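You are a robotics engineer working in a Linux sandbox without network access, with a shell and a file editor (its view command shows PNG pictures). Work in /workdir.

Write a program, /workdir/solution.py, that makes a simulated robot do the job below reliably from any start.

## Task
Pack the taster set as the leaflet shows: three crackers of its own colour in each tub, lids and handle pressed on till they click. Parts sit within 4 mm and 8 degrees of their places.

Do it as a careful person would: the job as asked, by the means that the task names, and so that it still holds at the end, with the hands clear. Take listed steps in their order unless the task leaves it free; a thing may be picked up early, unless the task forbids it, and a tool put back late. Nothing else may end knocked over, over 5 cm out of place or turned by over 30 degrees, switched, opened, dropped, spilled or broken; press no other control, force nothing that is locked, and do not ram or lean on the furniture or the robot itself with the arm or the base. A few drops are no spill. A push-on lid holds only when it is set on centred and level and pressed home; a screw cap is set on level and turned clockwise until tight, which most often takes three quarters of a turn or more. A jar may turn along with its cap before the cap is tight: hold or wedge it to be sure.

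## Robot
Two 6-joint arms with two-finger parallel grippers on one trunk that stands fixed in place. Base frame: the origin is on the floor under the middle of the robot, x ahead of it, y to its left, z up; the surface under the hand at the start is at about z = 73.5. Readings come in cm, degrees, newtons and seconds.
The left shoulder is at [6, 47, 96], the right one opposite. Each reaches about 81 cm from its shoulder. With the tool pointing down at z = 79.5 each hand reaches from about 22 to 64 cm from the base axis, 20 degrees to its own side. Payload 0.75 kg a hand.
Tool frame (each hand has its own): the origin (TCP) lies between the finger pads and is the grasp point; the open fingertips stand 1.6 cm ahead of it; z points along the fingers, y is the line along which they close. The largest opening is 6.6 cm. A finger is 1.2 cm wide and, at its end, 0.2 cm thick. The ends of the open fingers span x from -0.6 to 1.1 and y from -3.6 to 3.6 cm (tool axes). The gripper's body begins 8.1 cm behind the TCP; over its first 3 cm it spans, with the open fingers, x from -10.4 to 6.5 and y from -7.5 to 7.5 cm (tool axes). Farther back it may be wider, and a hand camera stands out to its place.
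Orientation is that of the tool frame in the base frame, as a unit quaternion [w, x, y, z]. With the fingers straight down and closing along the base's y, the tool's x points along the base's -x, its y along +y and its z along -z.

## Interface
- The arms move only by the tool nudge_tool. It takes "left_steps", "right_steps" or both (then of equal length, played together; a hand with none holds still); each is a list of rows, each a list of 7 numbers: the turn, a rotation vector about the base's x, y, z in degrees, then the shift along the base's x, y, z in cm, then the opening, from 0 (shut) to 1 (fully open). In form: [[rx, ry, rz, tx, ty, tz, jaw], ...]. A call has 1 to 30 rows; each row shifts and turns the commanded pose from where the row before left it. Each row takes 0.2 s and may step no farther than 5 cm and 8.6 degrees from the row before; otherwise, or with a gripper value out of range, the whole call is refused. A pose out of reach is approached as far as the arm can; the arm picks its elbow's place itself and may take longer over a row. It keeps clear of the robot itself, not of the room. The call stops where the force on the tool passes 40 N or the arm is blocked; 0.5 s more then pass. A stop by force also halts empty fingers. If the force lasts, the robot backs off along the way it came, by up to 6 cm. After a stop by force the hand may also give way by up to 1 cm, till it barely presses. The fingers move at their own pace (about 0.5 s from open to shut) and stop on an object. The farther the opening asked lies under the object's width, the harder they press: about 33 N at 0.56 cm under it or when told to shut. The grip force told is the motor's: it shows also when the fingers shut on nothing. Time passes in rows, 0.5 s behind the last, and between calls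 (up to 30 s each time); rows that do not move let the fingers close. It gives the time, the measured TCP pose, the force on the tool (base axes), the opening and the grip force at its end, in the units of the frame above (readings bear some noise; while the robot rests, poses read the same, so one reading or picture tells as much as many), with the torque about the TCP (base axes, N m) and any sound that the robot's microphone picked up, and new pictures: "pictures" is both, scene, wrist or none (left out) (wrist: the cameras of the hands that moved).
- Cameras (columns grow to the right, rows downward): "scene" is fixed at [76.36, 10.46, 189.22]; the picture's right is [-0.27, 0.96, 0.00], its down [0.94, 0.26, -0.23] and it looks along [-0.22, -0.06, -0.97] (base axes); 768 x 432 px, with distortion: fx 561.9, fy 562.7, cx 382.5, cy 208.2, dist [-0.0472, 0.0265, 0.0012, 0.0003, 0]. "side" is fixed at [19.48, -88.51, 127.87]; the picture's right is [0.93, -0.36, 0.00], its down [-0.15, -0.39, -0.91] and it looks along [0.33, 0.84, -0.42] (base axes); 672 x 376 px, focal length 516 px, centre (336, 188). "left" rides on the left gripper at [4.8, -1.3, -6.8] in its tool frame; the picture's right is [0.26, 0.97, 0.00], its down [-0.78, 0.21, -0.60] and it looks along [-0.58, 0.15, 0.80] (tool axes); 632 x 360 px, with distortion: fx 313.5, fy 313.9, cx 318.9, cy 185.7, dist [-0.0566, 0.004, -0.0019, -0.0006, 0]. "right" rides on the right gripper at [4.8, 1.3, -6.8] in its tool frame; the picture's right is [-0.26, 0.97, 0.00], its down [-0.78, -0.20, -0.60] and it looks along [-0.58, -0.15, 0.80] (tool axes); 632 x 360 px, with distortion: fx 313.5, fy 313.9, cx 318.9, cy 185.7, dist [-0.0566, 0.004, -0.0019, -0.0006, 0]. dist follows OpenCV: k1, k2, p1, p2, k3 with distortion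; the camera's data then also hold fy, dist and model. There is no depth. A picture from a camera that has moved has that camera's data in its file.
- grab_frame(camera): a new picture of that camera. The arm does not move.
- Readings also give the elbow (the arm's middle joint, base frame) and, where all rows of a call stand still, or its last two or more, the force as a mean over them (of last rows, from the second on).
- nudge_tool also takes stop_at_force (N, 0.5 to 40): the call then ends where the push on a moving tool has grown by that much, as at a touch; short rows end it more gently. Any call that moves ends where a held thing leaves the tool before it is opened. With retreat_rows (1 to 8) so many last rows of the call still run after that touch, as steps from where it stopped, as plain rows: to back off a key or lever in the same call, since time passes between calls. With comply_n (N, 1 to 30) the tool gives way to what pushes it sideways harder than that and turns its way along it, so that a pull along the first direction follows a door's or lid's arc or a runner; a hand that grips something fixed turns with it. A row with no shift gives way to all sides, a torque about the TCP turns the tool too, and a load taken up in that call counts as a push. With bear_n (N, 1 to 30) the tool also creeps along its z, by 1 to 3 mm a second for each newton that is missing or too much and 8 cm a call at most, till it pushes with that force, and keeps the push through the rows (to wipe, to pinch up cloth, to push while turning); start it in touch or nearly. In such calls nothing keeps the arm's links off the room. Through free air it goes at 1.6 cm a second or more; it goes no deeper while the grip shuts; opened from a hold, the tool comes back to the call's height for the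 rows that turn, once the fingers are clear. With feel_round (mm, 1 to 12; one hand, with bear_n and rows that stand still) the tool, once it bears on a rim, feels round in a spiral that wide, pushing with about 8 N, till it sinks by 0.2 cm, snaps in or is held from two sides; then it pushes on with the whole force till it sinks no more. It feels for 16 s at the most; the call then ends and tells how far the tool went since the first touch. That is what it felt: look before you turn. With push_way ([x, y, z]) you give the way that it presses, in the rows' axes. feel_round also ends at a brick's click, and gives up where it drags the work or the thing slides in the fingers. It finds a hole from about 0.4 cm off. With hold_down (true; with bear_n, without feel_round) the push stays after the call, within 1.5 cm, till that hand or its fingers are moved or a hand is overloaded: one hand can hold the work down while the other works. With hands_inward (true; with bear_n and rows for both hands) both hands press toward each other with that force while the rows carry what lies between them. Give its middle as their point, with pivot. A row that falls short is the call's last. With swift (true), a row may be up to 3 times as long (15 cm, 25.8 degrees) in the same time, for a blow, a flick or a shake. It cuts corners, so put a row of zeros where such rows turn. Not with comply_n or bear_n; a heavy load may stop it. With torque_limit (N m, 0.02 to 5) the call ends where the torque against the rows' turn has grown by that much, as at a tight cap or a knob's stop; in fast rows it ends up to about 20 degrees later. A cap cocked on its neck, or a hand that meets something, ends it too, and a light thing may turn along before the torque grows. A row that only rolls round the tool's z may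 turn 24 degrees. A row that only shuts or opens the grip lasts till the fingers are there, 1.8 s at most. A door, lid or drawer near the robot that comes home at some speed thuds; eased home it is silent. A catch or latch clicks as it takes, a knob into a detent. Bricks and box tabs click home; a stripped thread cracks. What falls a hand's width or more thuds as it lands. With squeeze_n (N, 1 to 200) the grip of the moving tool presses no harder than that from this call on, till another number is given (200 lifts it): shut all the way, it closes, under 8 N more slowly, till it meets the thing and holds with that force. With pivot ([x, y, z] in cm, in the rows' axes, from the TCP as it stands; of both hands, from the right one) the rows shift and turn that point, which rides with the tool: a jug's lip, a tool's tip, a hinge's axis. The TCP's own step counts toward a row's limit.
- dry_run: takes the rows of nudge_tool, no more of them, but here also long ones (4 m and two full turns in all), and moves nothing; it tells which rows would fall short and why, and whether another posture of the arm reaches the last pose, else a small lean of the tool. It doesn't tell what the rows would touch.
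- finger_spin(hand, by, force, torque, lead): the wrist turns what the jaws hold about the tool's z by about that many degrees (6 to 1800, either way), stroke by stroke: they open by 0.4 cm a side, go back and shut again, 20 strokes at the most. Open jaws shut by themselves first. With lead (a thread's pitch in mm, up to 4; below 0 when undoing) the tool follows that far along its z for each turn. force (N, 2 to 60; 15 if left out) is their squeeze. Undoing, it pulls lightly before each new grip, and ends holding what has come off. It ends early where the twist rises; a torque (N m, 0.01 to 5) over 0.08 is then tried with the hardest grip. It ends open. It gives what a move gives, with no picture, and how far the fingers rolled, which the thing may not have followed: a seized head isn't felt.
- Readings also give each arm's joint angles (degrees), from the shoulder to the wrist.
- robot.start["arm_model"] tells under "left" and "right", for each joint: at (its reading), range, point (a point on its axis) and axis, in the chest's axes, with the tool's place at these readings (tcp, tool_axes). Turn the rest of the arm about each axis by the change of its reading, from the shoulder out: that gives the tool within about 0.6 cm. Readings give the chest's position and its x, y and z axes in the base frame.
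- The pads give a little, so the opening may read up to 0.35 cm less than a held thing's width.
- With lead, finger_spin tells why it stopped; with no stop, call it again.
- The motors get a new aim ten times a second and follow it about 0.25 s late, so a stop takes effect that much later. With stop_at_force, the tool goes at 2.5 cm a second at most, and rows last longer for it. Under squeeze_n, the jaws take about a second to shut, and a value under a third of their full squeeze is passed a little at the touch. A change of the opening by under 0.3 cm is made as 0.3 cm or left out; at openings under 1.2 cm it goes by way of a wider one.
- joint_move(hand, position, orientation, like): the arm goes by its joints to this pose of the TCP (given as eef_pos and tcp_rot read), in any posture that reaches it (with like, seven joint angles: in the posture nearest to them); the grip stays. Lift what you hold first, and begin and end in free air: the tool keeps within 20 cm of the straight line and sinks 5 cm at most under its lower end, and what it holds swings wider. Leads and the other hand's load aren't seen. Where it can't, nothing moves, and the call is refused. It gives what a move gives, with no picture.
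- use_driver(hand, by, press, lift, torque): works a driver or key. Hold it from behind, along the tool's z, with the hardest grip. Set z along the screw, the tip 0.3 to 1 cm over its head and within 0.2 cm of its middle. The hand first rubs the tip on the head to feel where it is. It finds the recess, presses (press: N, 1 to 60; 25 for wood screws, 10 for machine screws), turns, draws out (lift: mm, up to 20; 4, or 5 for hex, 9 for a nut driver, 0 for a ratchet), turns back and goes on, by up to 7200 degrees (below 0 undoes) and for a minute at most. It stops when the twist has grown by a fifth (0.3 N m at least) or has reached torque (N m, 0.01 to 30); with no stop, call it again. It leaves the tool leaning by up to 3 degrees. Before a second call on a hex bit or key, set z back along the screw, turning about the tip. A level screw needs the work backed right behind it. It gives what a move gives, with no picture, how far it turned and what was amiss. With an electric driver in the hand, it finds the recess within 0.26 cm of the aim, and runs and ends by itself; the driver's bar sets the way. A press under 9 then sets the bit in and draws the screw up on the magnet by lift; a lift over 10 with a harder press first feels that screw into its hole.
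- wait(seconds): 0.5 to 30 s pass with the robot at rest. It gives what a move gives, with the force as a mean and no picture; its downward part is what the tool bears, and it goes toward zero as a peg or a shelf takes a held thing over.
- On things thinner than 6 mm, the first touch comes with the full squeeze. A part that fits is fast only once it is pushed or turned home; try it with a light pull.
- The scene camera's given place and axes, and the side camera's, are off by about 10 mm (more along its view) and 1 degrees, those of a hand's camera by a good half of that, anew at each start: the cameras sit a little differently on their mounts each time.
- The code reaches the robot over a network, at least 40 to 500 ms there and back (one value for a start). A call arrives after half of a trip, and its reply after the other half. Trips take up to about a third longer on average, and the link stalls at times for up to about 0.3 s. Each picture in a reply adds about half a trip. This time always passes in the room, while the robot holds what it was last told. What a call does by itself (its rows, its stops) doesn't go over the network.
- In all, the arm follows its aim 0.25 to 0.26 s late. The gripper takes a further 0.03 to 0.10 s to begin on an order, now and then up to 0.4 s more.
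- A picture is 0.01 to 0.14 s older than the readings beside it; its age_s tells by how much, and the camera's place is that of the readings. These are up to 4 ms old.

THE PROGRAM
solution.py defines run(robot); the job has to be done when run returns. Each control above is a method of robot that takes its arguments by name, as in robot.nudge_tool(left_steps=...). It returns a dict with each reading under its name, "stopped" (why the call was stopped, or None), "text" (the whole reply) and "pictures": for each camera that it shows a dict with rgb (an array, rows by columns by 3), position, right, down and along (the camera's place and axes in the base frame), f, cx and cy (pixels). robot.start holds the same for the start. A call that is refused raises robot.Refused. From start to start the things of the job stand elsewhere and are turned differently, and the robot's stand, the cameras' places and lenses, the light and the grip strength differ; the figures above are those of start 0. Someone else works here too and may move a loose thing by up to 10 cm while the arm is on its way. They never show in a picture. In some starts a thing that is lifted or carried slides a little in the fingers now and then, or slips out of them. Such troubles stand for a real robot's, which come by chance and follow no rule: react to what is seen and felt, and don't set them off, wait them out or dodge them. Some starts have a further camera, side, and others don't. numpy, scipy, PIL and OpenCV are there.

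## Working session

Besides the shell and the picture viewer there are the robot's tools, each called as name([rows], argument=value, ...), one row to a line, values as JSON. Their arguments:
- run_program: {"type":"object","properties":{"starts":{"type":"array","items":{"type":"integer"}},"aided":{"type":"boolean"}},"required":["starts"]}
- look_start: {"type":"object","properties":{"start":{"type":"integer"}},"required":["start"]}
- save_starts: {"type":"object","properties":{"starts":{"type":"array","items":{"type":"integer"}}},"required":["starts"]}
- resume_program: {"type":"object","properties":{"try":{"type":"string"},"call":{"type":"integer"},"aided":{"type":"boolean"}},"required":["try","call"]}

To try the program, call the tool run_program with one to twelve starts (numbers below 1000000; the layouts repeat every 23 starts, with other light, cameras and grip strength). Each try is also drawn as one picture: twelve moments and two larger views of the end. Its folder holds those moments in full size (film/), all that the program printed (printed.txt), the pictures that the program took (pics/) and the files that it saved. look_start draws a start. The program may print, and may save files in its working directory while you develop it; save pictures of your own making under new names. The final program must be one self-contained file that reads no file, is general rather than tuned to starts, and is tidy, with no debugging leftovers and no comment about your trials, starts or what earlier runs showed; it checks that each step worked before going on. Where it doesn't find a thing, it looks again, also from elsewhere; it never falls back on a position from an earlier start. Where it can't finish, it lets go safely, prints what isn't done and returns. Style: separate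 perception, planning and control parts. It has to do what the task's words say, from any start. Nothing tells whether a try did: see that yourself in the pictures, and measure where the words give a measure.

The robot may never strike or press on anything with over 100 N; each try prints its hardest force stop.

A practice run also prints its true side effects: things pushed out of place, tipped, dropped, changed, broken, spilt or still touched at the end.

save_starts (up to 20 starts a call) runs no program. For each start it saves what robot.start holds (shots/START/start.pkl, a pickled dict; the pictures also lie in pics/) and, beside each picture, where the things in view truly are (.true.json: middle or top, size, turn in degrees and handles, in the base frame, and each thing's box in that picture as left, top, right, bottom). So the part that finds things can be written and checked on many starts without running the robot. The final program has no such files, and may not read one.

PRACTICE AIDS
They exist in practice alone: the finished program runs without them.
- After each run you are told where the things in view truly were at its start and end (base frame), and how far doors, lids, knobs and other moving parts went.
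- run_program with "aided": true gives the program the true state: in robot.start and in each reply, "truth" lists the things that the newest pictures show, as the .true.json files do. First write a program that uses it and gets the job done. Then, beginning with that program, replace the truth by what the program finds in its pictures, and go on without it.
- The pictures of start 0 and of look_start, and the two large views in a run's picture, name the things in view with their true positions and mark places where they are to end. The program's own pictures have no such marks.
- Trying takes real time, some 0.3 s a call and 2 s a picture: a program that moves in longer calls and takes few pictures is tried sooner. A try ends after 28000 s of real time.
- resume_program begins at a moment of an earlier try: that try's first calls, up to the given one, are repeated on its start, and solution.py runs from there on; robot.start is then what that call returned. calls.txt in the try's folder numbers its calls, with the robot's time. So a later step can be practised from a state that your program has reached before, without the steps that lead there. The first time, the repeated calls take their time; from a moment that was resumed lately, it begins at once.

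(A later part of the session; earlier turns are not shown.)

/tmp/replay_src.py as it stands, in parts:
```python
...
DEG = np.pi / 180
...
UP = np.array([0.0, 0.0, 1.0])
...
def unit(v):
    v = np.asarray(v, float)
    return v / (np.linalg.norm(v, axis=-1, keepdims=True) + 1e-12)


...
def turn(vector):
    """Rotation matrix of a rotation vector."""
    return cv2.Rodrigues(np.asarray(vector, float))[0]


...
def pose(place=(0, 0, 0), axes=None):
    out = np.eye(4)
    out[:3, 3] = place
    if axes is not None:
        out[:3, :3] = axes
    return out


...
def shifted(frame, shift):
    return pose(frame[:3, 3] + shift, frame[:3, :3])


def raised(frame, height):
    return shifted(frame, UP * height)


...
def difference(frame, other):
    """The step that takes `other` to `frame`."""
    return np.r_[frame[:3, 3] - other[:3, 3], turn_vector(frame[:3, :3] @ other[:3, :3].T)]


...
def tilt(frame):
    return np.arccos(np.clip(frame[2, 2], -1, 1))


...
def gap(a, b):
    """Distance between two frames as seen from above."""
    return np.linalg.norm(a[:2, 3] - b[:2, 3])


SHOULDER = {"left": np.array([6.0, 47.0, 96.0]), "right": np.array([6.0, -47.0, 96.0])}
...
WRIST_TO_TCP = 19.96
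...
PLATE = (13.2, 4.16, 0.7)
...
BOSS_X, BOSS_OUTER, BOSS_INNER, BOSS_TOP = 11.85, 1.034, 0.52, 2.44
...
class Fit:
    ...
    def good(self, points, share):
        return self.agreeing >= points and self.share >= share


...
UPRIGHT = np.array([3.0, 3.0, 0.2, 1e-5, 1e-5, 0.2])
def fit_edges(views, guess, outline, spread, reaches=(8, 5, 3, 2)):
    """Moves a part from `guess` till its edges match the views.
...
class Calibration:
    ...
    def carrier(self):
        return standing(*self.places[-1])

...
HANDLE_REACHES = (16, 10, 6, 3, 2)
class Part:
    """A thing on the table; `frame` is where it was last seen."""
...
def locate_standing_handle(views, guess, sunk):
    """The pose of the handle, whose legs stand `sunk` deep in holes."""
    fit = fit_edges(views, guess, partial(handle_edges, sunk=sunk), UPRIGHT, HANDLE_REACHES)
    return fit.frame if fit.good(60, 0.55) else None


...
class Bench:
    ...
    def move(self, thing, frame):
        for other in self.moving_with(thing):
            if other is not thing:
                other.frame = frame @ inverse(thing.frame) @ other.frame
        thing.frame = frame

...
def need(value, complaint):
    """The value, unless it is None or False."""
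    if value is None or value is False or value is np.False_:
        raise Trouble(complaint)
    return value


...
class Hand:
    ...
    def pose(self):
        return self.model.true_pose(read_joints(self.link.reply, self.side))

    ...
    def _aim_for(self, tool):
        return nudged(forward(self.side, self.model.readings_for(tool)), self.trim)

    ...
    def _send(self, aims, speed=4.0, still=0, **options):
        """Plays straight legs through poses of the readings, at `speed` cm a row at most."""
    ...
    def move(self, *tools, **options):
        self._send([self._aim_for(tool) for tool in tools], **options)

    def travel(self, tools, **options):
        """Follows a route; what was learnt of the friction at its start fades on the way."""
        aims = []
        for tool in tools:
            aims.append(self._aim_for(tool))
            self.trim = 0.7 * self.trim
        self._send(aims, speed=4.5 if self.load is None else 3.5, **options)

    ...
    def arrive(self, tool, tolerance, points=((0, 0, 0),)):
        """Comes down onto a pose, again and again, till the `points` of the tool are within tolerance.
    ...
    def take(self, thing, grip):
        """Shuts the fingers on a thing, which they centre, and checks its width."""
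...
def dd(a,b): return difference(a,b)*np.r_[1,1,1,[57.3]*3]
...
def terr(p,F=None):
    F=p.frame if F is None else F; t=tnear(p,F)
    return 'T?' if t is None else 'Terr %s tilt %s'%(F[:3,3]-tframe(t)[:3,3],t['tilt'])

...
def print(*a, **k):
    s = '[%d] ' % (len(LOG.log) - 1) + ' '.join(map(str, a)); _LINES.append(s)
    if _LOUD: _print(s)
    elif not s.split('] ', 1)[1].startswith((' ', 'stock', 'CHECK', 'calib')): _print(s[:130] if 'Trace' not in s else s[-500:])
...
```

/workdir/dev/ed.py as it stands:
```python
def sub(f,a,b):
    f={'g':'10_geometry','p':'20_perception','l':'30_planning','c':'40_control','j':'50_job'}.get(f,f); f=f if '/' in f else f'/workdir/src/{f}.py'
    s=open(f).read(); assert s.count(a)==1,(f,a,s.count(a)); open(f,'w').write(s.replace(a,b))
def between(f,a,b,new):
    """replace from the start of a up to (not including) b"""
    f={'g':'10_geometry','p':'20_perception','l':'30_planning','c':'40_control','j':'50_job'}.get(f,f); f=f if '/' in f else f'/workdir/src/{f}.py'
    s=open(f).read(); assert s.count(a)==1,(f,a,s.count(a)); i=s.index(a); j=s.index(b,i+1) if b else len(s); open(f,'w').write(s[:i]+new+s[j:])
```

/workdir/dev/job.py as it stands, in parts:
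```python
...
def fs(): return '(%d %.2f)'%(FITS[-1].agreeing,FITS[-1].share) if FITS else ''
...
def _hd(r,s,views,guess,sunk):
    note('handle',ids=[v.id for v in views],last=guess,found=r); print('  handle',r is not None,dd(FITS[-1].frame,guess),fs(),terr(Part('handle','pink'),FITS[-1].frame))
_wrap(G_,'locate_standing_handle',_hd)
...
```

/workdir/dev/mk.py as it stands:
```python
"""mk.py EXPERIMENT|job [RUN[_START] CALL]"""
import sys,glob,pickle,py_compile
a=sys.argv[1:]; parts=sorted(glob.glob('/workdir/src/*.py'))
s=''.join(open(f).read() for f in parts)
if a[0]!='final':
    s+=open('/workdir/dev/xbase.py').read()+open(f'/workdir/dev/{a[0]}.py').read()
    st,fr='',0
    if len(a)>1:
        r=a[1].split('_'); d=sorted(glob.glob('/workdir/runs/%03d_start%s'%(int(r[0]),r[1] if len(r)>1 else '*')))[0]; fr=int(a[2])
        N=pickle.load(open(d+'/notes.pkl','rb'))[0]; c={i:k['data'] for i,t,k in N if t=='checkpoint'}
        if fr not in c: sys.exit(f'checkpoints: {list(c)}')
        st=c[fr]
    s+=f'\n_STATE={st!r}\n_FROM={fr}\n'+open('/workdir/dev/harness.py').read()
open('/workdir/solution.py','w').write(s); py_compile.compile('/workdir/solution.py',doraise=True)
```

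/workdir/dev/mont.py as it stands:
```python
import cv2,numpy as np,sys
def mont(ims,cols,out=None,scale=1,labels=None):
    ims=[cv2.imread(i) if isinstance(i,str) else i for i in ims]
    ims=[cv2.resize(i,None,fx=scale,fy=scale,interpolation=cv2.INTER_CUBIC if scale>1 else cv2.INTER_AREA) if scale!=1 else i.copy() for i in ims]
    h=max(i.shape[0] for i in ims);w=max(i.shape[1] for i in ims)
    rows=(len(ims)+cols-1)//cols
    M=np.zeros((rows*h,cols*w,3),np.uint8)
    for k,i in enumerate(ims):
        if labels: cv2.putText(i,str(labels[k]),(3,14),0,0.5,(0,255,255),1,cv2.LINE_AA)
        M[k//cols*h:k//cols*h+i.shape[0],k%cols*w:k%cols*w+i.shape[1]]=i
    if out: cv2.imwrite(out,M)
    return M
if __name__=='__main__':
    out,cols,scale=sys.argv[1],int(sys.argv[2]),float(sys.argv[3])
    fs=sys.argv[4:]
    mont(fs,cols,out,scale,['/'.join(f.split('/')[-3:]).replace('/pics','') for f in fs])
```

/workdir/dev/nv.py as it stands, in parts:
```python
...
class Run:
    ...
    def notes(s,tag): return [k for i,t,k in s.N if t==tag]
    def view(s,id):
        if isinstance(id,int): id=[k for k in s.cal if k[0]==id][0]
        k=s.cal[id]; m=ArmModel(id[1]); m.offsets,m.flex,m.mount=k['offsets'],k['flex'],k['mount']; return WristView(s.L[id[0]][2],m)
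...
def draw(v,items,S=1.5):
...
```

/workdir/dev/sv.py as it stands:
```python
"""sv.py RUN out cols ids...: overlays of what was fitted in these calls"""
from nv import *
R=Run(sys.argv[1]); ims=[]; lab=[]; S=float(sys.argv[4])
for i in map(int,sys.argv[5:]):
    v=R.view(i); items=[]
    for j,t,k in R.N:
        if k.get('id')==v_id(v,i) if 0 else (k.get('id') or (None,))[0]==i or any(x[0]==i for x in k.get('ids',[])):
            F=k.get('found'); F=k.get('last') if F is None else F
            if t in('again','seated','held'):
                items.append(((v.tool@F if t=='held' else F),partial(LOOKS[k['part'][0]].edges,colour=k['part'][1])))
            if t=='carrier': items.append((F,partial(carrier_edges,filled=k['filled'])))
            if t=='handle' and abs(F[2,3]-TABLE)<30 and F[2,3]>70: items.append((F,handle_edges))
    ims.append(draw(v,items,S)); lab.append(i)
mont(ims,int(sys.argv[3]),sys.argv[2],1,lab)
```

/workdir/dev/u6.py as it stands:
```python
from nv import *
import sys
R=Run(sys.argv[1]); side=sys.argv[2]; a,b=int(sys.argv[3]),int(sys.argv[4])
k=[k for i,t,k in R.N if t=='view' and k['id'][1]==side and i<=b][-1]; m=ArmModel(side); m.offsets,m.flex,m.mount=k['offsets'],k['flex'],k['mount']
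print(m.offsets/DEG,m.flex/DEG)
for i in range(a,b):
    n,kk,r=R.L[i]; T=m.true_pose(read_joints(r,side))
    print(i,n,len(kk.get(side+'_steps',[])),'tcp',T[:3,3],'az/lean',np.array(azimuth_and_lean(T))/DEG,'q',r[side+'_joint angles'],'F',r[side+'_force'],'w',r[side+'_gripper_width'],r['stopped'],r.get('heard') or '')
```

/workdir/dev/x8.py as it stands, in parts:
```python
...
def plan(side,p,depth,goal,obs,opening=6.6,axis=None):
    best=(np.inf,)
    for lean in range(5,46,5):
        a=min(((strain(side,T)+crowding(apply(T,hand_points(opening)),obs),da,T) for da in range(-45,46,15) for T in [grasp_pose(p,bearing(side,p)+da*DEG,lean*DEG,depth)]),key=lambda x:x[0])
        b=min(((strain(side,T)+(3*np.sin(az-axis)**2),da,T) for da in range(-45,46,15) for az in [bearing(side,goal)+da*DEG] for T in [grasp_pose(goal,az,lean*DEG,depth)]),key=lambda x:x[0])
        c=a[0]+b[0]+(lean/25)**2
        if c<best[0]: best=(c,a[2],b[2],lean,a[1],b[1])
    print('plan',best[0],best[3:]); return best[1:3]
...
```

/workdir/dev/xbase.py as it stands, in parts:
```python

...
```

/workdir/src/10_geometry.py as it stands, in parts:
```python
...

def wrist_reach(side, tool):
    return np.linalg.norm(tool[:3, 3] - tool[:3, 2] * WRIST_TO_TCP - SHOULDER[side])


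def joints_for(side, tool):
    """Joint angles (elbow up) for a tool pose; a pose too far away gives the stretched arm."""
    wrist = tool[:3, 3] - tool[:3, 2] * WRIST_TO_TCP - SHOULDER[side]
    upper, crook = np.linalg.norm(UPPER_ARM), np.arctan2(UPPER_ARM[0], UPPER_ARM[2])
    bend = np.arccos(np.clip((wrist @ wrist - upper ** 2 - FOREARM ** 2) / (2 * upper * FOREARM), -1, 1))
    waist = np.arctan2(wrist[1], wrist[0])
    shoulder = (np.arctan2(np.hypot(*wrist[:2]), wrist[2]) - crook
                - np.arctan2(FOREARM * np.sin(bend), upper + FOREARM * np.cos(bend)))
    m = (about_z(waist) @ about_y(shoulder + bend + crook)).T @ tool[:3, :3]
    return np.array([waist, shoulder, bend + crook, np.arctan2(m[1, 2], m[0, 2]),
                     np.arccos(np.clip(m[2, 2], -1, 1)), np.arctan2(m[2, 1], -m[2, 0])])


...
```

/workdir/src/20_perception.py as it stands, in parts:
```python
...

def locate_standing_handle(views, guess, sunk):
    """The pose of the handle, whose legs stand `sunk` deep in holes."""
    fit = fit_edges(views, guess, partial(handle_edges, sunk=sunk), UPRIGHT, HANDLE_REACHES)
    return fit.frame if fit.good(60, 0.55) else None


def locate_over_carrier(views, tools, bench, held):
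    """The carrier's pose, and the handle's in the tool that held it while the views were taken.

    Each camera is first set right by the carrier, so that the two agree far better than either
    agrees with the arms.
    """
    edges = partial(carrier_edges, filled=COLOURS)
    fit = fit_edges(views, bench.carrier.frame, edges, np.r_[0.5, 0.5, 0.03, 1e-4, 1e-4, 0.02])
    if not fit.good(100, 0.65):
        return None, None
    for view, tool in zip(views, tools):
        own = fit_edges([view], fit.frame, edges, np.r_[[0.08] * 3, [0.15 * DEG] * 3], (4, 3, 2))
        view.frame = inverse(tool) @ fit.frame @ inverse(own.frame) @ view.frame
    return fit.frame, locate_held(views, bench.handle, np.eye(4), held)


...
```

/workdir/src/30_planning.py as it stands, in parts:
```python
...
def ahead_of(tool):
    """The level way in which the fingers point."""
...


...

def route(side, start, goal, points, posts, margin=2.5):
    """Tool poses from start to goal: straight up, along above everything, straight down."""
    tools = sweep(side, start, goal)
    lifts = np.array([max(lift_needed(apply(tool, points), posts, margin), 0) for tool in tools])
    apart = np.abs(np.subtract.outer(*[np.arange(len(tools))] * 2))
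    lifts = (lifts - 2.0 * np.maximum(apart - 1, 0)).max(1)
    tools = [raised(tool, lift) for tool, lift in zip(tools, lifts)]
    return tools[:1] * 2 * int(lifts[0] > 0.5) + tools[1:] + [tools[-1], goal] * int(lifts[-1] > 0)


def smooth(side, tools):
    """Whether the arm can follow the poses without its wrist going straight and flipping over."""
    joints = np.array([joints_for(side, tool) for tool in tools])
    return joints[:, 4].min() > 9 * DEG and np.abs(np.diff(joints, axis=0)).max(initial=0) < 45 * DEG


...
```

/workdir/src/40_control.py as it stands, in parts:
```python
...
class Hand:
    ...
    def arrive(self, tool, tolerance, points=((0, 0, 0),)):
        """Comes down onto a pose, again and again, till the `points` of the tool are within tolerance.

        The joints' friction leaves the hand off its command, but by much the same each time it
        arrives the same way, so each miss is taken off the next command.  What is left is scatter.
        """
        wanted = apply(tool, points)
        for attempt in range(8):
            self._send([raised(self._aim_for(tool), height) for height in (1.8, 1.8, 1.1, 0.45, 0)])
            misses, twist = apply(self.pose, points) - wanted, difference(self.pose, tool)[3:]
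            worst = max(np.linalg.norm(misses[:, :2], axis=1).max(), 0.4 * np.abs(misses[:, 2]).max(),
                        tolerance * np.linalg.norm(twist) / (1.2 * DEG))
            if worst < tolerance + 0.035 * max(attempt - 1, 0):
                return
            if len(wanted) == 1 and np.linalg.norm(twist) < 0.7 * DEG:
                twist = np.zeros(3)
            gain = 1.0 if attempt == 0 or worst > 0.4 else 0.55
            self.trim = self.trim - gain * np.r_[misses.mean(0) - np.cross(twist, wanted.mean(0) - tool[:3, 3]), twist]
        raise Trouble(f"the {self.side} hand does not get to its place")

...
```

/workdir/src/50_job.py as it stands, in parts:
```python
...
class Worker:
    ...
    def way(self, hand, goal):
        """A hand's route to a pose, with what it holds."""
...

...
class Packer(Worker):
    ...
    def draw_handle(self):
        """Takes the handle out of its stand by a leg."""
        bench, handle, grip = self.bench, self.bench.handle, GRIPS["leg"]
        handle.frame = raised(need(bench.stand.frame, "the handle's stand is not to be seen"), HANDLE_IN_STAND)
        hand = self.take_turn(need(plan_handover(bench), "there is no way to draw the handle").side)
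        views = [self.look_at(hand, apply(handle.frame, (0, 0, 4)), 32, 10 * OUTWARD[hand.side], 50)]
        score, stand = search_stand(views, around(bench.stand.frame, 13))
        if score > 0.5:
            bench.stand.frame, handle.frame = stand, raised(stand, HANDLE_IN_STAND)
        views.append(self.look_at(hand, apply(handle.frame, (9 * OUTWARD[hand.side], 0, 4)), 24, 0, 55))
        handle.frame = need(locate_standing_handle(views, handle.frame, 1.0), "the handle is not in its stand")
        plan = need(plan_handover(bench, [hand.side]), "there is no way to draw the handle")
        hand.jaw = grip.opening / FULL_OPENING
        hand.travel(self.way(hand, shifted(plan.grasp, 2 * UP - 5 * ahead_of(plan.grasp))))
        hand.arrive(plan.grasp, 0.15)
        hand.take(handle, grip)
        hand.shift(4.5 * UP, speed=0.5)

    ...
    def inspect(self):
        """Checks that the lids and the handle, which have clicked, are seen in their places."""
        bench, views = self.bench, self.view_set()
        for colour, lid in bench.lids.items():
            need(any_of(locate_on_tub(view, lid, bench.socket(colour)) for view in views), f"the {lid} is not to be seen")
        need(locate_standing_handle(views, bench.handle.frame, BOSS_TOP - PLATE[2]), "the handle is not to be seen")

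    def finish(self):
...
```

```bash
cd /workdir && cp -r src src_old6 && cd dev && cat > e1.py <<'E'
from ed import *
sub('g','''def wrist_reach(side, tool):
    return np.linalg.norm(tool[:3, 3] - tool[:3, 2] * WRIST_TO_TCP - SHOULDER[side])
''','''def wrist_place(side, tool):
    """The middle of the wrist, from the shoulder."""
    return tool[:3, 3] - tool[:3, 2] * WRIST_TO_TCP - SHOULDER[side]


def wrist_reach(side, tool):
    return np.linalg.norm(wrist_place(side, tool))
''')
sub('g','''    wrist = tool[:3, 3] - tool[:3, 2] * WRIST_TO_TCP - SHOULDER[side]
    upper, crook''','''    wrist = wrist_place(side, tool)
    upper, crook''')
sub('l','''def route(side, start, goal, points, posts, margin=2.5):''','''def drawn_in(side, tool, reach):
    """The pose, shifted level toward the shoulder as far as is needed to keep the wrist within `reach`."""
    wrist = wrist_place(side, tool)
    excess = np.hypot(*wrist[:2]) - np.sqrt(reach ** 2 - wrist[2] ** 2)
    return shifted(tool, -max(excess, 0) * unit(wrist * [1, 1, 0]))


def route(side, start, goal, points, posts, margin=2.5):''')
sub('l','''    tools = [raised(tool, lift) for tool, lift in zip(tools, lifts)]
''','''    reach = max(58.0, wrist_reach(side, start), wrist_reach(side, goal))
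    tools = [drawn_in(side, raised(tool, lift), reach) for tool, lift in zip(tools, lifts)]
''')
sub('l','''def smooth(side, tools):''','''def run_in(side, tool):
    """The last poses on the way down to a pose.  They slant a little, so that the elbow has to move too."""
    wrist = wrist_place(side, tool)
    back = 1.8 * UP + np.copysign(0.35, wrist[2]) * unit(wrist * [1, 1, 0])
    return [shifted(tool, share * back) for share in (1, 1, 0.6, 0.25, 0)]


def smooth(side, tools):''')
sub('c','''            self._send([raised(self._aim_for(tool), height) for height in (1.8, 1.8, 1.1, 0.45, 0)])
''','''            self.move(*run_in(self.side, tool))
''')
between('p','def locate_standing_handle','def locate_over_carrier','''def locate_standing_handle(views, guess, sunk):
    """The pose of the handle, whose legs stand `sunk` deep in holes and may lean in them."""
    edges = partial(handle_edges, sunk=sunk)
    fit = fit_edges(views, guess, edges, UPRIGHT, HANDLE_REACHES)
    if not fit.good(60, 0.6):
        leaning = [guess @ pose(axes=turn([lean * DEG, 0, 0])) for lean in range(-30, 31, 6)]
        fit = max((fit_edges(views, frame, edges, np.r_[1, 1, 0.2, [3 * DEG] * 3], HANDLE_REACHES) for frame in leaning),
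                  key=lambda fit: fit.agreeing)
    return fit.frame if fit.good(60, 0.48) else None


''')
sub('j','''        hand.travel(self.way(hand, shifted(plan.grasp, 2 * UP - 5 * ahead_of(plan.grasp))))
        hand.arrive(plan.grasp, 0.15)
        hand.take(handle, grip)
''','''        before_leg = shifted(plan.grasp, 2 * UP - 5 * ahead_of(plan.grasp))
        hand.travel(self.way(hand, before_leg))
        try:
            hand.arrive(plan.grasp, 0.2)
            hand.take(handle, grip)
        except Trouble:
            hand.move(before_leg, speed=2)
            raise
''')
E
python e1.py && cat pf.py lg.py | head -60 && cat > t40.py <<'E'
from nv import *
R=Run('31_20011')
for k in R.notes('handle'):
    V=[R.view(i) for i in k['ids']]
    r=locate_standing_handle(V,k['last'],1.0)
    f=fit_edges(V,r,partial(handle_edges,sunk=1.0),np.r_[[.1]*3,[.3*DEG]*3],(2,)) if r is not None else None
    print(k['ids'],None if r is None else (difference(r,k['last'])[:3],difference(r,k['last'])[3:]/DEG,f.agreeing,f.share))
    if k['ids'][0][0]==380: cv2.imwrite('../v/a.png',np.hstack([draw(v,[(r,partial(handle_edges,sunk=1.0))],1.2) for v in V]))
E
python t40.py
```

```text
import sys; sys.path.insert(0,'/workdir/dev')
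from lg import *; G=lib(); globals().update(G)
def models_of(d):
    M={}
    for h,(o,f,m) in d.items(): a=ArmModel(h); a.offsets,a.flex,a.mount=o,f,m; M[h]=a
    return M
def tr(r,name):
    t=[t for t in r['truth'] if all(w in t['name'] for w in name.split())][0]
    return standing(*t['centre'][:2],t['yaw']*DEG,t['foot_top_z'][0])
def overlay(v,frame,edges,S=4,half=None,raw=False,found=0):
    P=np.vstack([v.project(apply(frame,e.points)) for e in edges if len(e.points)])
    lo=np.maximum(P.min(0)-15,0).astype(int); hi=np.minimum(P.max(0)+15,[v.width,v.height]).astype(int)
    if half: c=((lo+hi)//2); lo=np.maximum(c-half,0); hi=lo+2*half
    im=cv2.resize(np.clip(v.rgb[lo[1]:hi[1],lo[0]:hi[0],::-1],0,255).astype(np.uint8),None,fx=S,fy=S,interpolation=cv2.INTER_CUBIC)
    if not raw:
        for p in P: cv2.circle(im,tuple(np.round(((p-lo+.5)*S-.5)*4).astype(int)),4,(255,255,0),-1,cv2.LINE_AA,2)
    if found:
        for e in edges:
            for p in find_edges(v,frame,e,found)[1]: cv2.circle(im,tuple(np.round(((p-lo+.5)*S-.5)*4).astype(int)),4,(0,255,255),-1,cv2.LINE_AA,2)
    return im
def pfit(views,frame,outline,g,gs,spread,wob=(.04,.1*DEG),reaches=(6,4,3,2,2)):
    """outline(g,eye) must keep its point set for small changes of g"""
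    g=np.array(g,float); g0=g.copy(); n=len(g); frames=[frame.copy() for v in views]; W=np.zeros((len(views),6)); D=np.zeros(6)
    for reach in reaches:
        rows=[];rs=[]
        for k,v in enumerate(views):
            F=nudged(frame,D+W[k]); eye=apply(inverse(F),v.eye); E=outline(g,eye); Es=[outline(g+e*1e-5,eye) for e in np.eye(n)]
            for i,e in enumerate(E):
                p,u,nn,w,_=find_edges(v,F,e,reach)
                if not len(p): continue
                idx=np.argmin(np.linalg.norm(p[:,None]-e.points[None],axis=2),1)
                f=lambda F,P:((v.project(apply(F,P))-u)*nn).sum(1)
                r=f(F,p); J=np.zeros((len(r),n+6+6*len(views)))
                for a in range(n): J[:,a]=(f(F,Es[a][i].points[idx])-r)/1e-5
                for a in range(6): J[:,n+a]=J[:,n+6+6*k+a]=(f(nudged(F,np.eye(6)[a]*1e-5),p)-r)/1e-5
                rows.append(J*np.sqrt(w)[:,None]); rs.append(r*np.sqrt(w))
        J=np.vstack(rows); r=np.concatenate(rs); x=np.r_[g-g0,D,W.ravel()]; P=1/np.r_[gs,spread,np.tile(np.repeat(wob,3),len(views))]**2; d=np.zeros(len(x))
        for sc in np.geomspace(reach,max(.5,reach/5),8):
            w=1/(1+((r+J@d)/sc)**2); H=(J.T*w)@J+np.diag(P); d=-np.linalg.solve(H,(J.T*w)@r+P*x)
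        x=x+d; g=g0+x[:n]; D=x[n:n+6]; W=x[n+6:].reshape(-1,6)
    print('n',len(r),'med',np.median(abs(r+J@d)).round(2),'g',g.round(3).tolist(),'+-',np.sqrt(np.diag(np.linalg.inv(H)))[:n].round(3),'D',D*np.r_[1,1,1,[57.3]*3]); print(W*np.r_[1,1,1,[57.3]*3])
    return g,[nudged(frame,D+w) for w in W]
def cone_sides(eye,r0,z0,r1,z1,n,x=0.0):
    e=eye-[x,0,0]; k=(r1-r0)/(z1-z0); d=np.hypot(*e[:2]); c=(r0+k*(e[2]-z0))/d
    if abs(c)>=1: return np.zeros((0,3)),np.zeros((0,3))
    a=np.arctan2(e[1],e[0]); out=[]
    for s in(-1,1):
        u=np.array([np.cos(a+s*np.arccos(c)),np.sin(a+s*np.arccos(c)),0]); out.append(segment(u*r0+[x,0,z0],u*r1+[x,0,z1],n))
    return joined(out)
def ray(v,px):
    n=cv2.undistortPoints(np.array([[px]],float),np.array([[v.focal[0],0,v.centre[0]],[0,v.focal[1],v.centre[1]],[0,0,1]]),v.lens)[0,0]
    return v.frame[:3,:3]@unit(np.r_[n,1])
def tri(obs):
    A=0;b=0
    for v,px in obs:
        d=ray(v,px); P=np.eye(3)-np.outer(d,d); A=A+P; b=b+P@v.eye
    return np.linalg.solve(A,b)
def tube(c,r,eye):
    p,t=c; to=eye-p; to=to-t*np.sum(to*t,1)[:,None]; d=np.linalg.norm(to,axis=1)[:,None]; to=to/d; s=np.cross(t,to)
    return [(p+r*(r/d*to+k*np.sqrt(1-(r/d)**2)*s),t) for k in(-1,1)]
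[(350, 'left'), (351, 'left')] (array([ 0.18, -0.13, -0.13]), array([-0.  ,  0.  , -0.76]), 257, 0.7603550295857988)
[(380, 'left'), (381, 'left')] (array([ 0.17, -0.19, -0.  ]), array([-2.2 , 22.5 , -0.45]), 322, 0.9096045197740112)
[(401, 'left'), (402, 'left')] (array([-0.21,  0.21, -0.01]), array([-2.39, 23.89, -1.38]), 323, 0.9073033707865169)
[(422, 'left'), (423, 'left')] (array([-0.1 ,  0.2 , -0.02]), array([-2.24, 22.44, -0.85]), 315, 0.8948863636363636)
```

View /workdir/v/a.png

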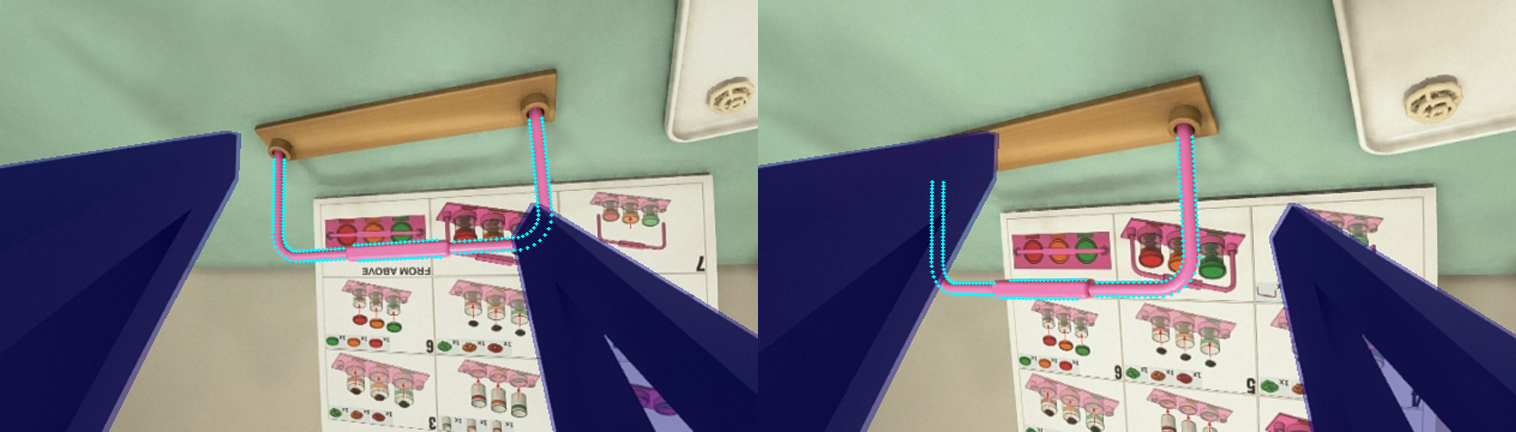

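```bash
cd /workdir && python dev/mk.py job 31_20011 378
```

```text
(no output)
```

resume_program(try="031_start20011", call=378, aided=true)

```text
start 20011: the program ran to its end; ended at 975 s after 49 calls; force stops 0; side effects: none; picture: runs/032_start20011/film.png
truly, at the start (base frame, cm): pink tub carrier middle [44.7, 6.6, 74.7], turned -6.0 degrees; green taster tub middle [71.8, -32.3, 77.1], turned -70.0 degrees; green wheel cracker middle [52.6, 35.9, 74.7], turned -120.0 degrees; green wheel cracker middle [60.8, 25.9, 74.7], turned 152.0 degrees; green wheel cracker middle [61.9, 43.7, 74.7], turned -76.0 degrees; orange taster tub middle [47.3, -19.3, 77.1], turned 60.0 degrees; orange wheel cracker middle [55.6, 24.8, 74.7], turned -84.0 degrees; orange wheel cracker middle [56.7, 42.5, 74.7], turned 98.0 degrees; orange wheel cracker middle [64.7, 32.9, 74.7], turned 82.0 degrees; red taster tub middle [57.4, -24.8, 77.1], turned 146.0 degrees; red wheel cracker middle [51.3, 40.8, 74.7], turned 96.0 degrees; red wheel cracker middle [59.3, 31.7, 74.7], turned -2.0 degrees; red wheel cracker middle [63.2, 38.0, 74.7], turned -175.0 degrees; green taster lid middle [57.3, -41.8, 74.1], turned -29.0 degrees; orange taster lid middle [66.6, -21.1, 74.1], turned -121.0 degrees; red taster lid middle [54.9, -6.4, 74.1], turned 90.0 degrees
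truly, at the end (base frame, cm): pink tub carrier middle [28.4, 2.7, 74.7], turned -90.0 degrees; green taster tub middle [28.5, 9.8, 77.8], turned -2.0 degrees; green wheel cracker middle [28.0, 9.3, 77.1], turned -158.0 degrees; green wheel cracker middle [28.6, 10.3, 75.4], turned 58.0 degrees; green wheel cracker middle [29.1, 10.4, 78.5], turned -105.0 degrees; orange taster tub middle [28.3, 2.8, 77.8], turned 90.0 degrees; orange wheel cracker middle [28.8, 2.9, 75.4], turned -127.0 degrees; orange wheel cracker middle [27.7, 2.8, 77.1], turned -114.0 degrees; orange wheel cracker middle [29.2, 2.7, 78.5], turned 64.0 degrees; red taster tub middle [28.4, -4.5, 77.8], turned -179.0 degrees; red wheel cracker middle [28.7, -5.0, 75.4], turned 9.0 degrees; red wheel cracker middle [27.7, -3.8, 77.3], turned -107.0 degrees; red wheel cracker middle [29.0, -5.0, 77.6], turned 50.0 degrees; green taster lid middle [28.5, 9.8, 81.2], turned 33.0 degrees; orange taster lid middle [28.3, 2.8, 81.2], turned -78.0 degrees; red taster lid middle [28.4, -4.5, 81.2], turned 112.0 degrees
[390] !! SLID pink handle [ -1.07   0.85   0.07  -5.99 -22.6    5.68]
[390] Packing the pink handle: the handle has turned in the fingers.
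[396] !! SLID pink handle [ 1.09 -0.57  0.47  1.09  4.06  4.56]
[427] The taster set is packed.
[427] real s 141 cpu 9
```

```bash
cd /workdir/dev && cat ../runs/032_start20011/dbg.txt | cut -c1-200; python u6.py 32_20011 left 380 402 | cut -c1-200; python sv.py 32_20011 ../v/a.png 3 0.8 381 390 393 396 2>&1 | tail -3
```

```text
[378] CHECKPOINT pink handle
[378]   plan left cost 0.6 lean 40 az 6>-9
[381]   handle True [-0.25  0.22  0.05 -2.3  23.28 -0.61] (321 0.91) T?
[381]   plan left cost 4.0 lean 40 az -5>-32
[386]   grip 0.85 32.7 at [-0.07  0.03 -0.04  0.05 -0.07 -0.13]
[390]   held [ -1.07   0.85   0.07  -5.99 -22.6    5.68] (103 0.65) T?
[390] !! SLID pink handle [ -1.07   0.85   0.07  -5.99 -22.6    5.68]
[390] Packing the pink handle: the handle has turned in the fingers.
[393]   IN []
[393] CHECKPOINT pink handle
[396]   held [ 1.09 -0.57  0.47  1.09  4.06  4.56] (127 0.83) T?
[396] !! SLID pink handle [ 1.09 -0.57  0.47  1.09  4.06  4.56]
[401]   grip 1.5 33.1 at [-0.   -0.1   0.08  0.21 -0.1   0.03]
[401]   let go pink handle [ 41.02 -11.53  76.  ] F [0.2, 0.9, 3.0] w 0.85
[409]   carrier [-0.05 -0.05  0.09 -0.18  0.83  0.38] (147 0.97) Terr [ 0.18 -0.14  0.09] tilt 0
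[409]   held [ 0.09 -0.31 -0.05  0.23 -4.55 -0.91] (406 0.76) T?
[414]   carrier [ 0.02  0.    0.09 -0.15  0.84  0.09] (153 0.97) Terr [ 0.2  -0.13  0.09] tilt 0
[414]   held [-0.02  0.03 -0.    0.07  0.    0.32] (401 0.74) T?
[419]      press [0.09 0.07 0.12] [2.4, 5.1, 7.3] 
[419]      press [0.1  0.12 0.1 ] [1.6, 2.9, 11.9] 
[419]      press [ 0.03  0.06 -0.  ] [3.7, 5.4, 17.1] snap
[419]      press [0.02 0.07 0.01] [-2.8, -8.9, -1.6] 
[419]   let go pink handle [28.78  2.64 74.27] F [-2.8, -8.9, -1.6] w 1.48
[421]   IN []
[425]   on tub green lid [-0.02 -0.06  0.09 -0.15 -0.47 -0.  ] True (57 0.79) Terr [ 0.16 -0.07  0.11] tilt 0
[425]   on tub orange lid [-0.22  0.17  0.08 -0.7  -0.24 -0.  ] True (41 0.57) Terr [ 0.18 -0.07  0.1 ] tilt 0
[425]   on tub red lid [-0.07  0.02  0.05 -0.96 -0.16 -0.01] True (43 0.60) Terr [ 0.27 -0.14  0.07] tilt 0
[425]   handle True [-2.31 -0.62  0.11 -4.22 25.03  4.82] (64 0.16) T?
[427] The taster set is packed.
[427] real s 141 cpu 9
[-0.02 -0.02  0.12  0.12 -0.66  2.16] [ 0.    0.01 -0.06 -0.32  0.12 -0.  ]
380 nudge_tool 15 tcp [48.97  6.97 95.66] az/lean [-27.47  24.58] q [45.4, 32.3, 0.0, 66.1, -8.2, 59.1, 23.0] F [-10.3, 11.4, -2.6] w 6.6 None 
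381 nudge_tool 6 tcp [53.43 15.65 88.98] az/lean [-31.85  29.18] q [33.7, 29.5, 0.0, 85.7, -1.2, 36.3, 5.0] F [13.2, -8.4, -2.8] w 6.6 None 
382 nudge_tool 5 tcp [62.42 16.32 81.12] az/lean [-34.64  40.41] q [27.0, 46.6, 0.0, 75.4, 15.6, 19.1, -18.4] F [-13.3, 6.9, 3.1] w 4.51 None 
383 nudge_tool 6 tcp [66.61 13.42 79.37] az/lean [-34.5   40.04] q [27.7, 59.2, 0.0, 53.5, 9.3, 28.5, -11.3] F [-15.9, 8.5, 3.6] w 4.51 None 
384 nudge_tool 5 tcp [66.35 13.26 79.21] az/lean [-34.4   40.05] q [28.0, 58.9, 0.0, 54.4, 9.0, 27.8, -10.8] F [-16.0, 9.2, 4.3] w 4.51 None 
385 nudge_tool 1 tcp [66.55 13.18 79.4 ] az/lean [-34.02  40.47] q [28.0, 59.1, 0.0, 53.8, 8.9, 27.8, -10.1] F [-6.8, 3.3, 4.2] w 0.85 None 
386 nudge_tool 2 tcp [66.56 13.18 79.39] az/lean [-33.86  40.41] q [28.0, 59.1, 0.0, 53.8, 8.9, 27.8, -10.1] F [-6.3, 4.4, 4.9] w 0.85 None 
387 nudge_tool 9 tcp [66.27 13.3  83.13] az/lean [-34.58  39.66] q [28.0, 55.0, 0.0, 53.9, 8.0, 32.5, -9.7] F [7.2, -2.7, -7.4] w 0.85 None 
388 nudge_tool 10 tcp [56.11  0.9  82.78] az/lean [-82.05  59.19] q [33.2, 55.5, 0.0, 64.8, 79.0, 35.1, -114.8] F [-11.0, 7.4, 4.9] w 0.85 None 
389 nudge_tool 5 tcp [56.19  0.55 82.65] az/lean [-82.27  59.12] q [33.4, 56.2, 0.0, 63.4, 78.1, 35.3, -113.2] F [-11.7, 8.1, 5.8] w 0.85 None 
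390 nudge_tool 0 tcp [56.22  0.52 82.67] az/lean [-82.28  59.25] q [33.4, 56.3, 0.0, 63.3, 78.1, 35.3, -113.2] F [-9.7, 5.3, 4.5] w 0.85 None 
391 nudge_tool 0 tcp [56.24  0.49 82.69] az/lean [-82.23  59.33] q [33.4, 56.4, 0.0, 63.2, 78.3, 35.3, -113.4] F [-5.2, 3.5, 3.5] w 0.85 None 
392 joint_move 0 tcp [56.24  0.49 82.68] az/lean [-82.23  59.33] q [33.4, 56.4, 0.0, 63.2, 78.3, 35.3, -113.4] F [-6.0, 3.0, 2.9] w 0.85 None 
393 nudge_tool 3 tcp [56.24  0.53 85.22] az/lean [-82.16  58.83] q [33.5, 53.4, 0.0, 63.5, 73.6, 35.8, -107.9] F [10.4, -7.3, -8.0] w 0.85 None 
394 nudge_tool 6 tcp [47.41 -2.41 83.09] az/lean [-67.8   35.41] q [48.0, 46.6, 0.0, 69.0, 13.5, 30.5, -29.2] F [1.4, -1.8, -8.0] w 0.85 None 
395 nudge_tool 5 tcp [47.43 -2.58 83.36] az/lean [-68.09  35.83] q [47.9, 46.5, 0.0, 68.7, 14.2, 30.6, -29.9] F [1.5, -0.8, 4.2] w 0.85 None 
396 nudge_tool 0 tcp [47.43 -2.51 83.25] az/lean [-68.    35.74] q [47.9, 46.6, 0.0, 68.8, 14.1, 30.6, -29.9] F [0.4, 0.3, 3.9] w 0.85 None 
397 nudge_tool 0 tcp [47.39 -2.49 83.17] az/lean [-68.05  35.7 ] q [47.9, 46.6, 0.0, 68.8, 14.1, 30.6, -29.9] F [-0.4, -0.6, 3.0] w 0.85 None 
398 nudge_tool 0 tcp [47.38 -2.47 83.08] az/lean [-68.05  35.7 ] q [47.9, 46.7, 0.0, 68.9, 14.1, 30.6, -29.9] F [-0.5, 0.4, 2.9] w 0.85 None 
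399 nudge_tool 0 tcp [47.37 -2.46 83.03] az/lean [-68.05  35.7 ] q [47.9, 46.7, 0.0, 68.9, 14.1, 30.6, -29.9] F [-0.4, 1.4, 3.0] w 0.85 None 
400 nudge_tool 0 tcp [47.4  -2.46 83.03] az/lean [-68.05  35.55] q [47.9, 46.7, 0.0, 68.9, 14.1, 30.5, -29.9] F [-0.8, 1.8, 3.1] w 0.85 None 
401 nudge_tool 0 tcp [47.38 -2.47 83.  ] az/lean [-68.05  35.55] q [47.9, 46.7, 0.0, 68.9, 14.1, 30.5, -29.9] F [0.2, 0.9, 3.0] w 0.85 None 
    if isinstance(id,int): id=[k for k in s.cal if k[0]==id][0]
                              ~~~~~~~~~~~~~~~~~~~~~~~~~~~~~~^^^
IndexError: list index out of range
```

View /workdir/runs/032_start20011/film.png

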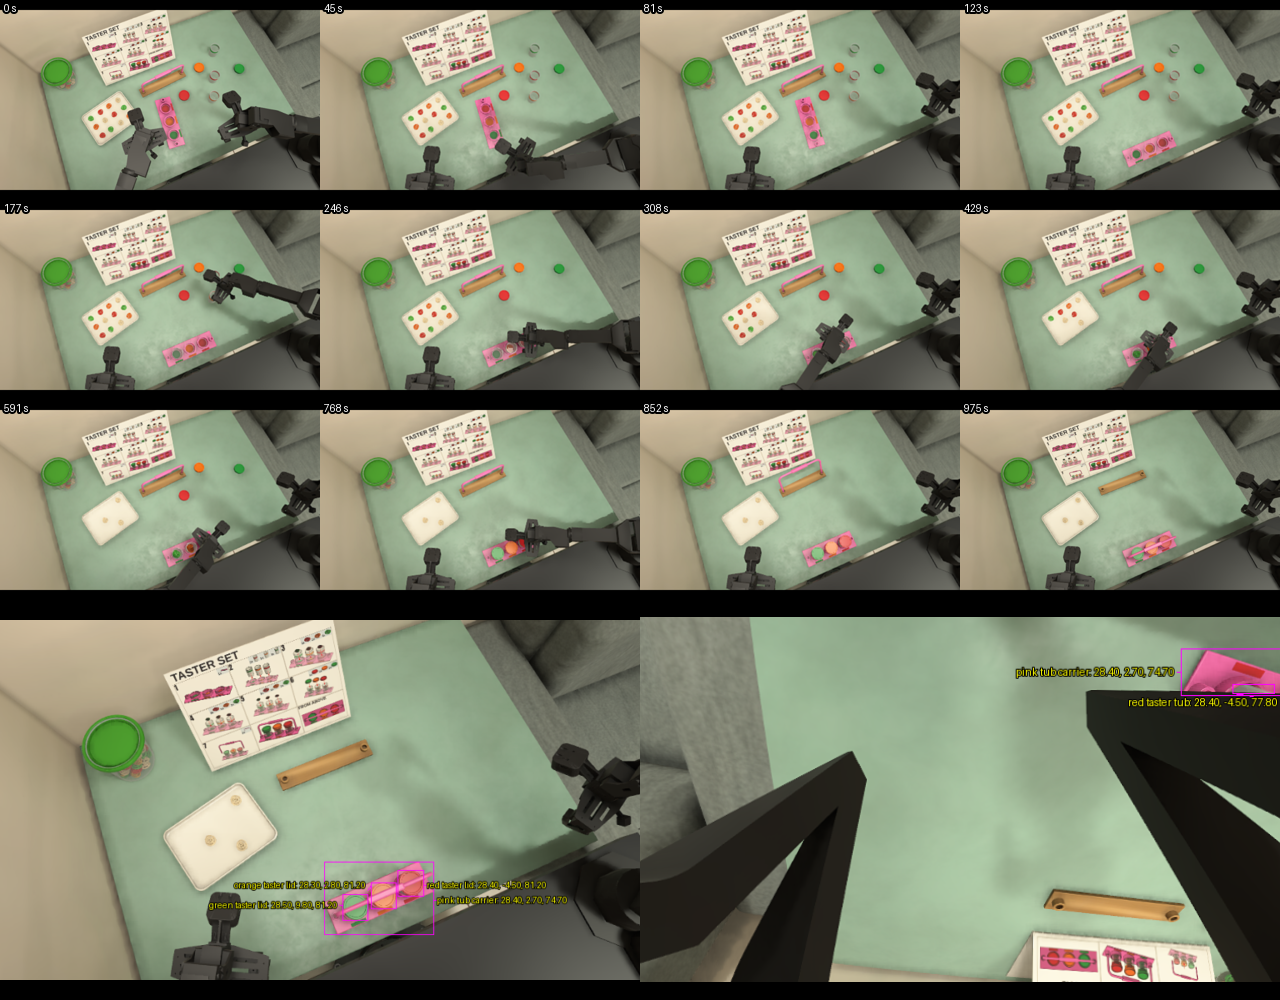

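```bash
cd /workdir/dev && cat > e2.py <<'E'
from ed import *
sub('j','''        need(locate_standing_handle(views, bench.handle.frame, BOSS_TOP - PLATE[2]), "the handle is not to be seen")
''','''        handle = need(locate_standing_handle(views, bench.handle.frame, BOSS_TOP - PLATE[2]), "the handle is not to be seen")
        need(gap(handle, bench.carrier.frame) < 1 and tilt(handle) < 8 * DEG, "the handle stands askew")
''')
sub('/workdir/dev/job.py','''print('  handle',r is not None,dd(FITS[-1].frame,guess),fs(),terr(Part('handle','pink'),FITS[-1].frame))''','''print('  handle',r is not None,None if r is None else dd(r,guess),fs())''')
E
python e2.py && cd .. && python dev/mk.py job && python -c "
print([ (s,s%23) for s in (400001,410007,420013,430019,440025,450031,460037,470043,480049,490055,500061,510067)])"
```

```text
[(400001, 8), (410007, 9), (420013, 10), (430019, 11), (440025, 12), (450031, 13), (460037, 14), (470043, 15), (480049, 16), (490055, 17), (500061, 18), (510067, 19)]
```

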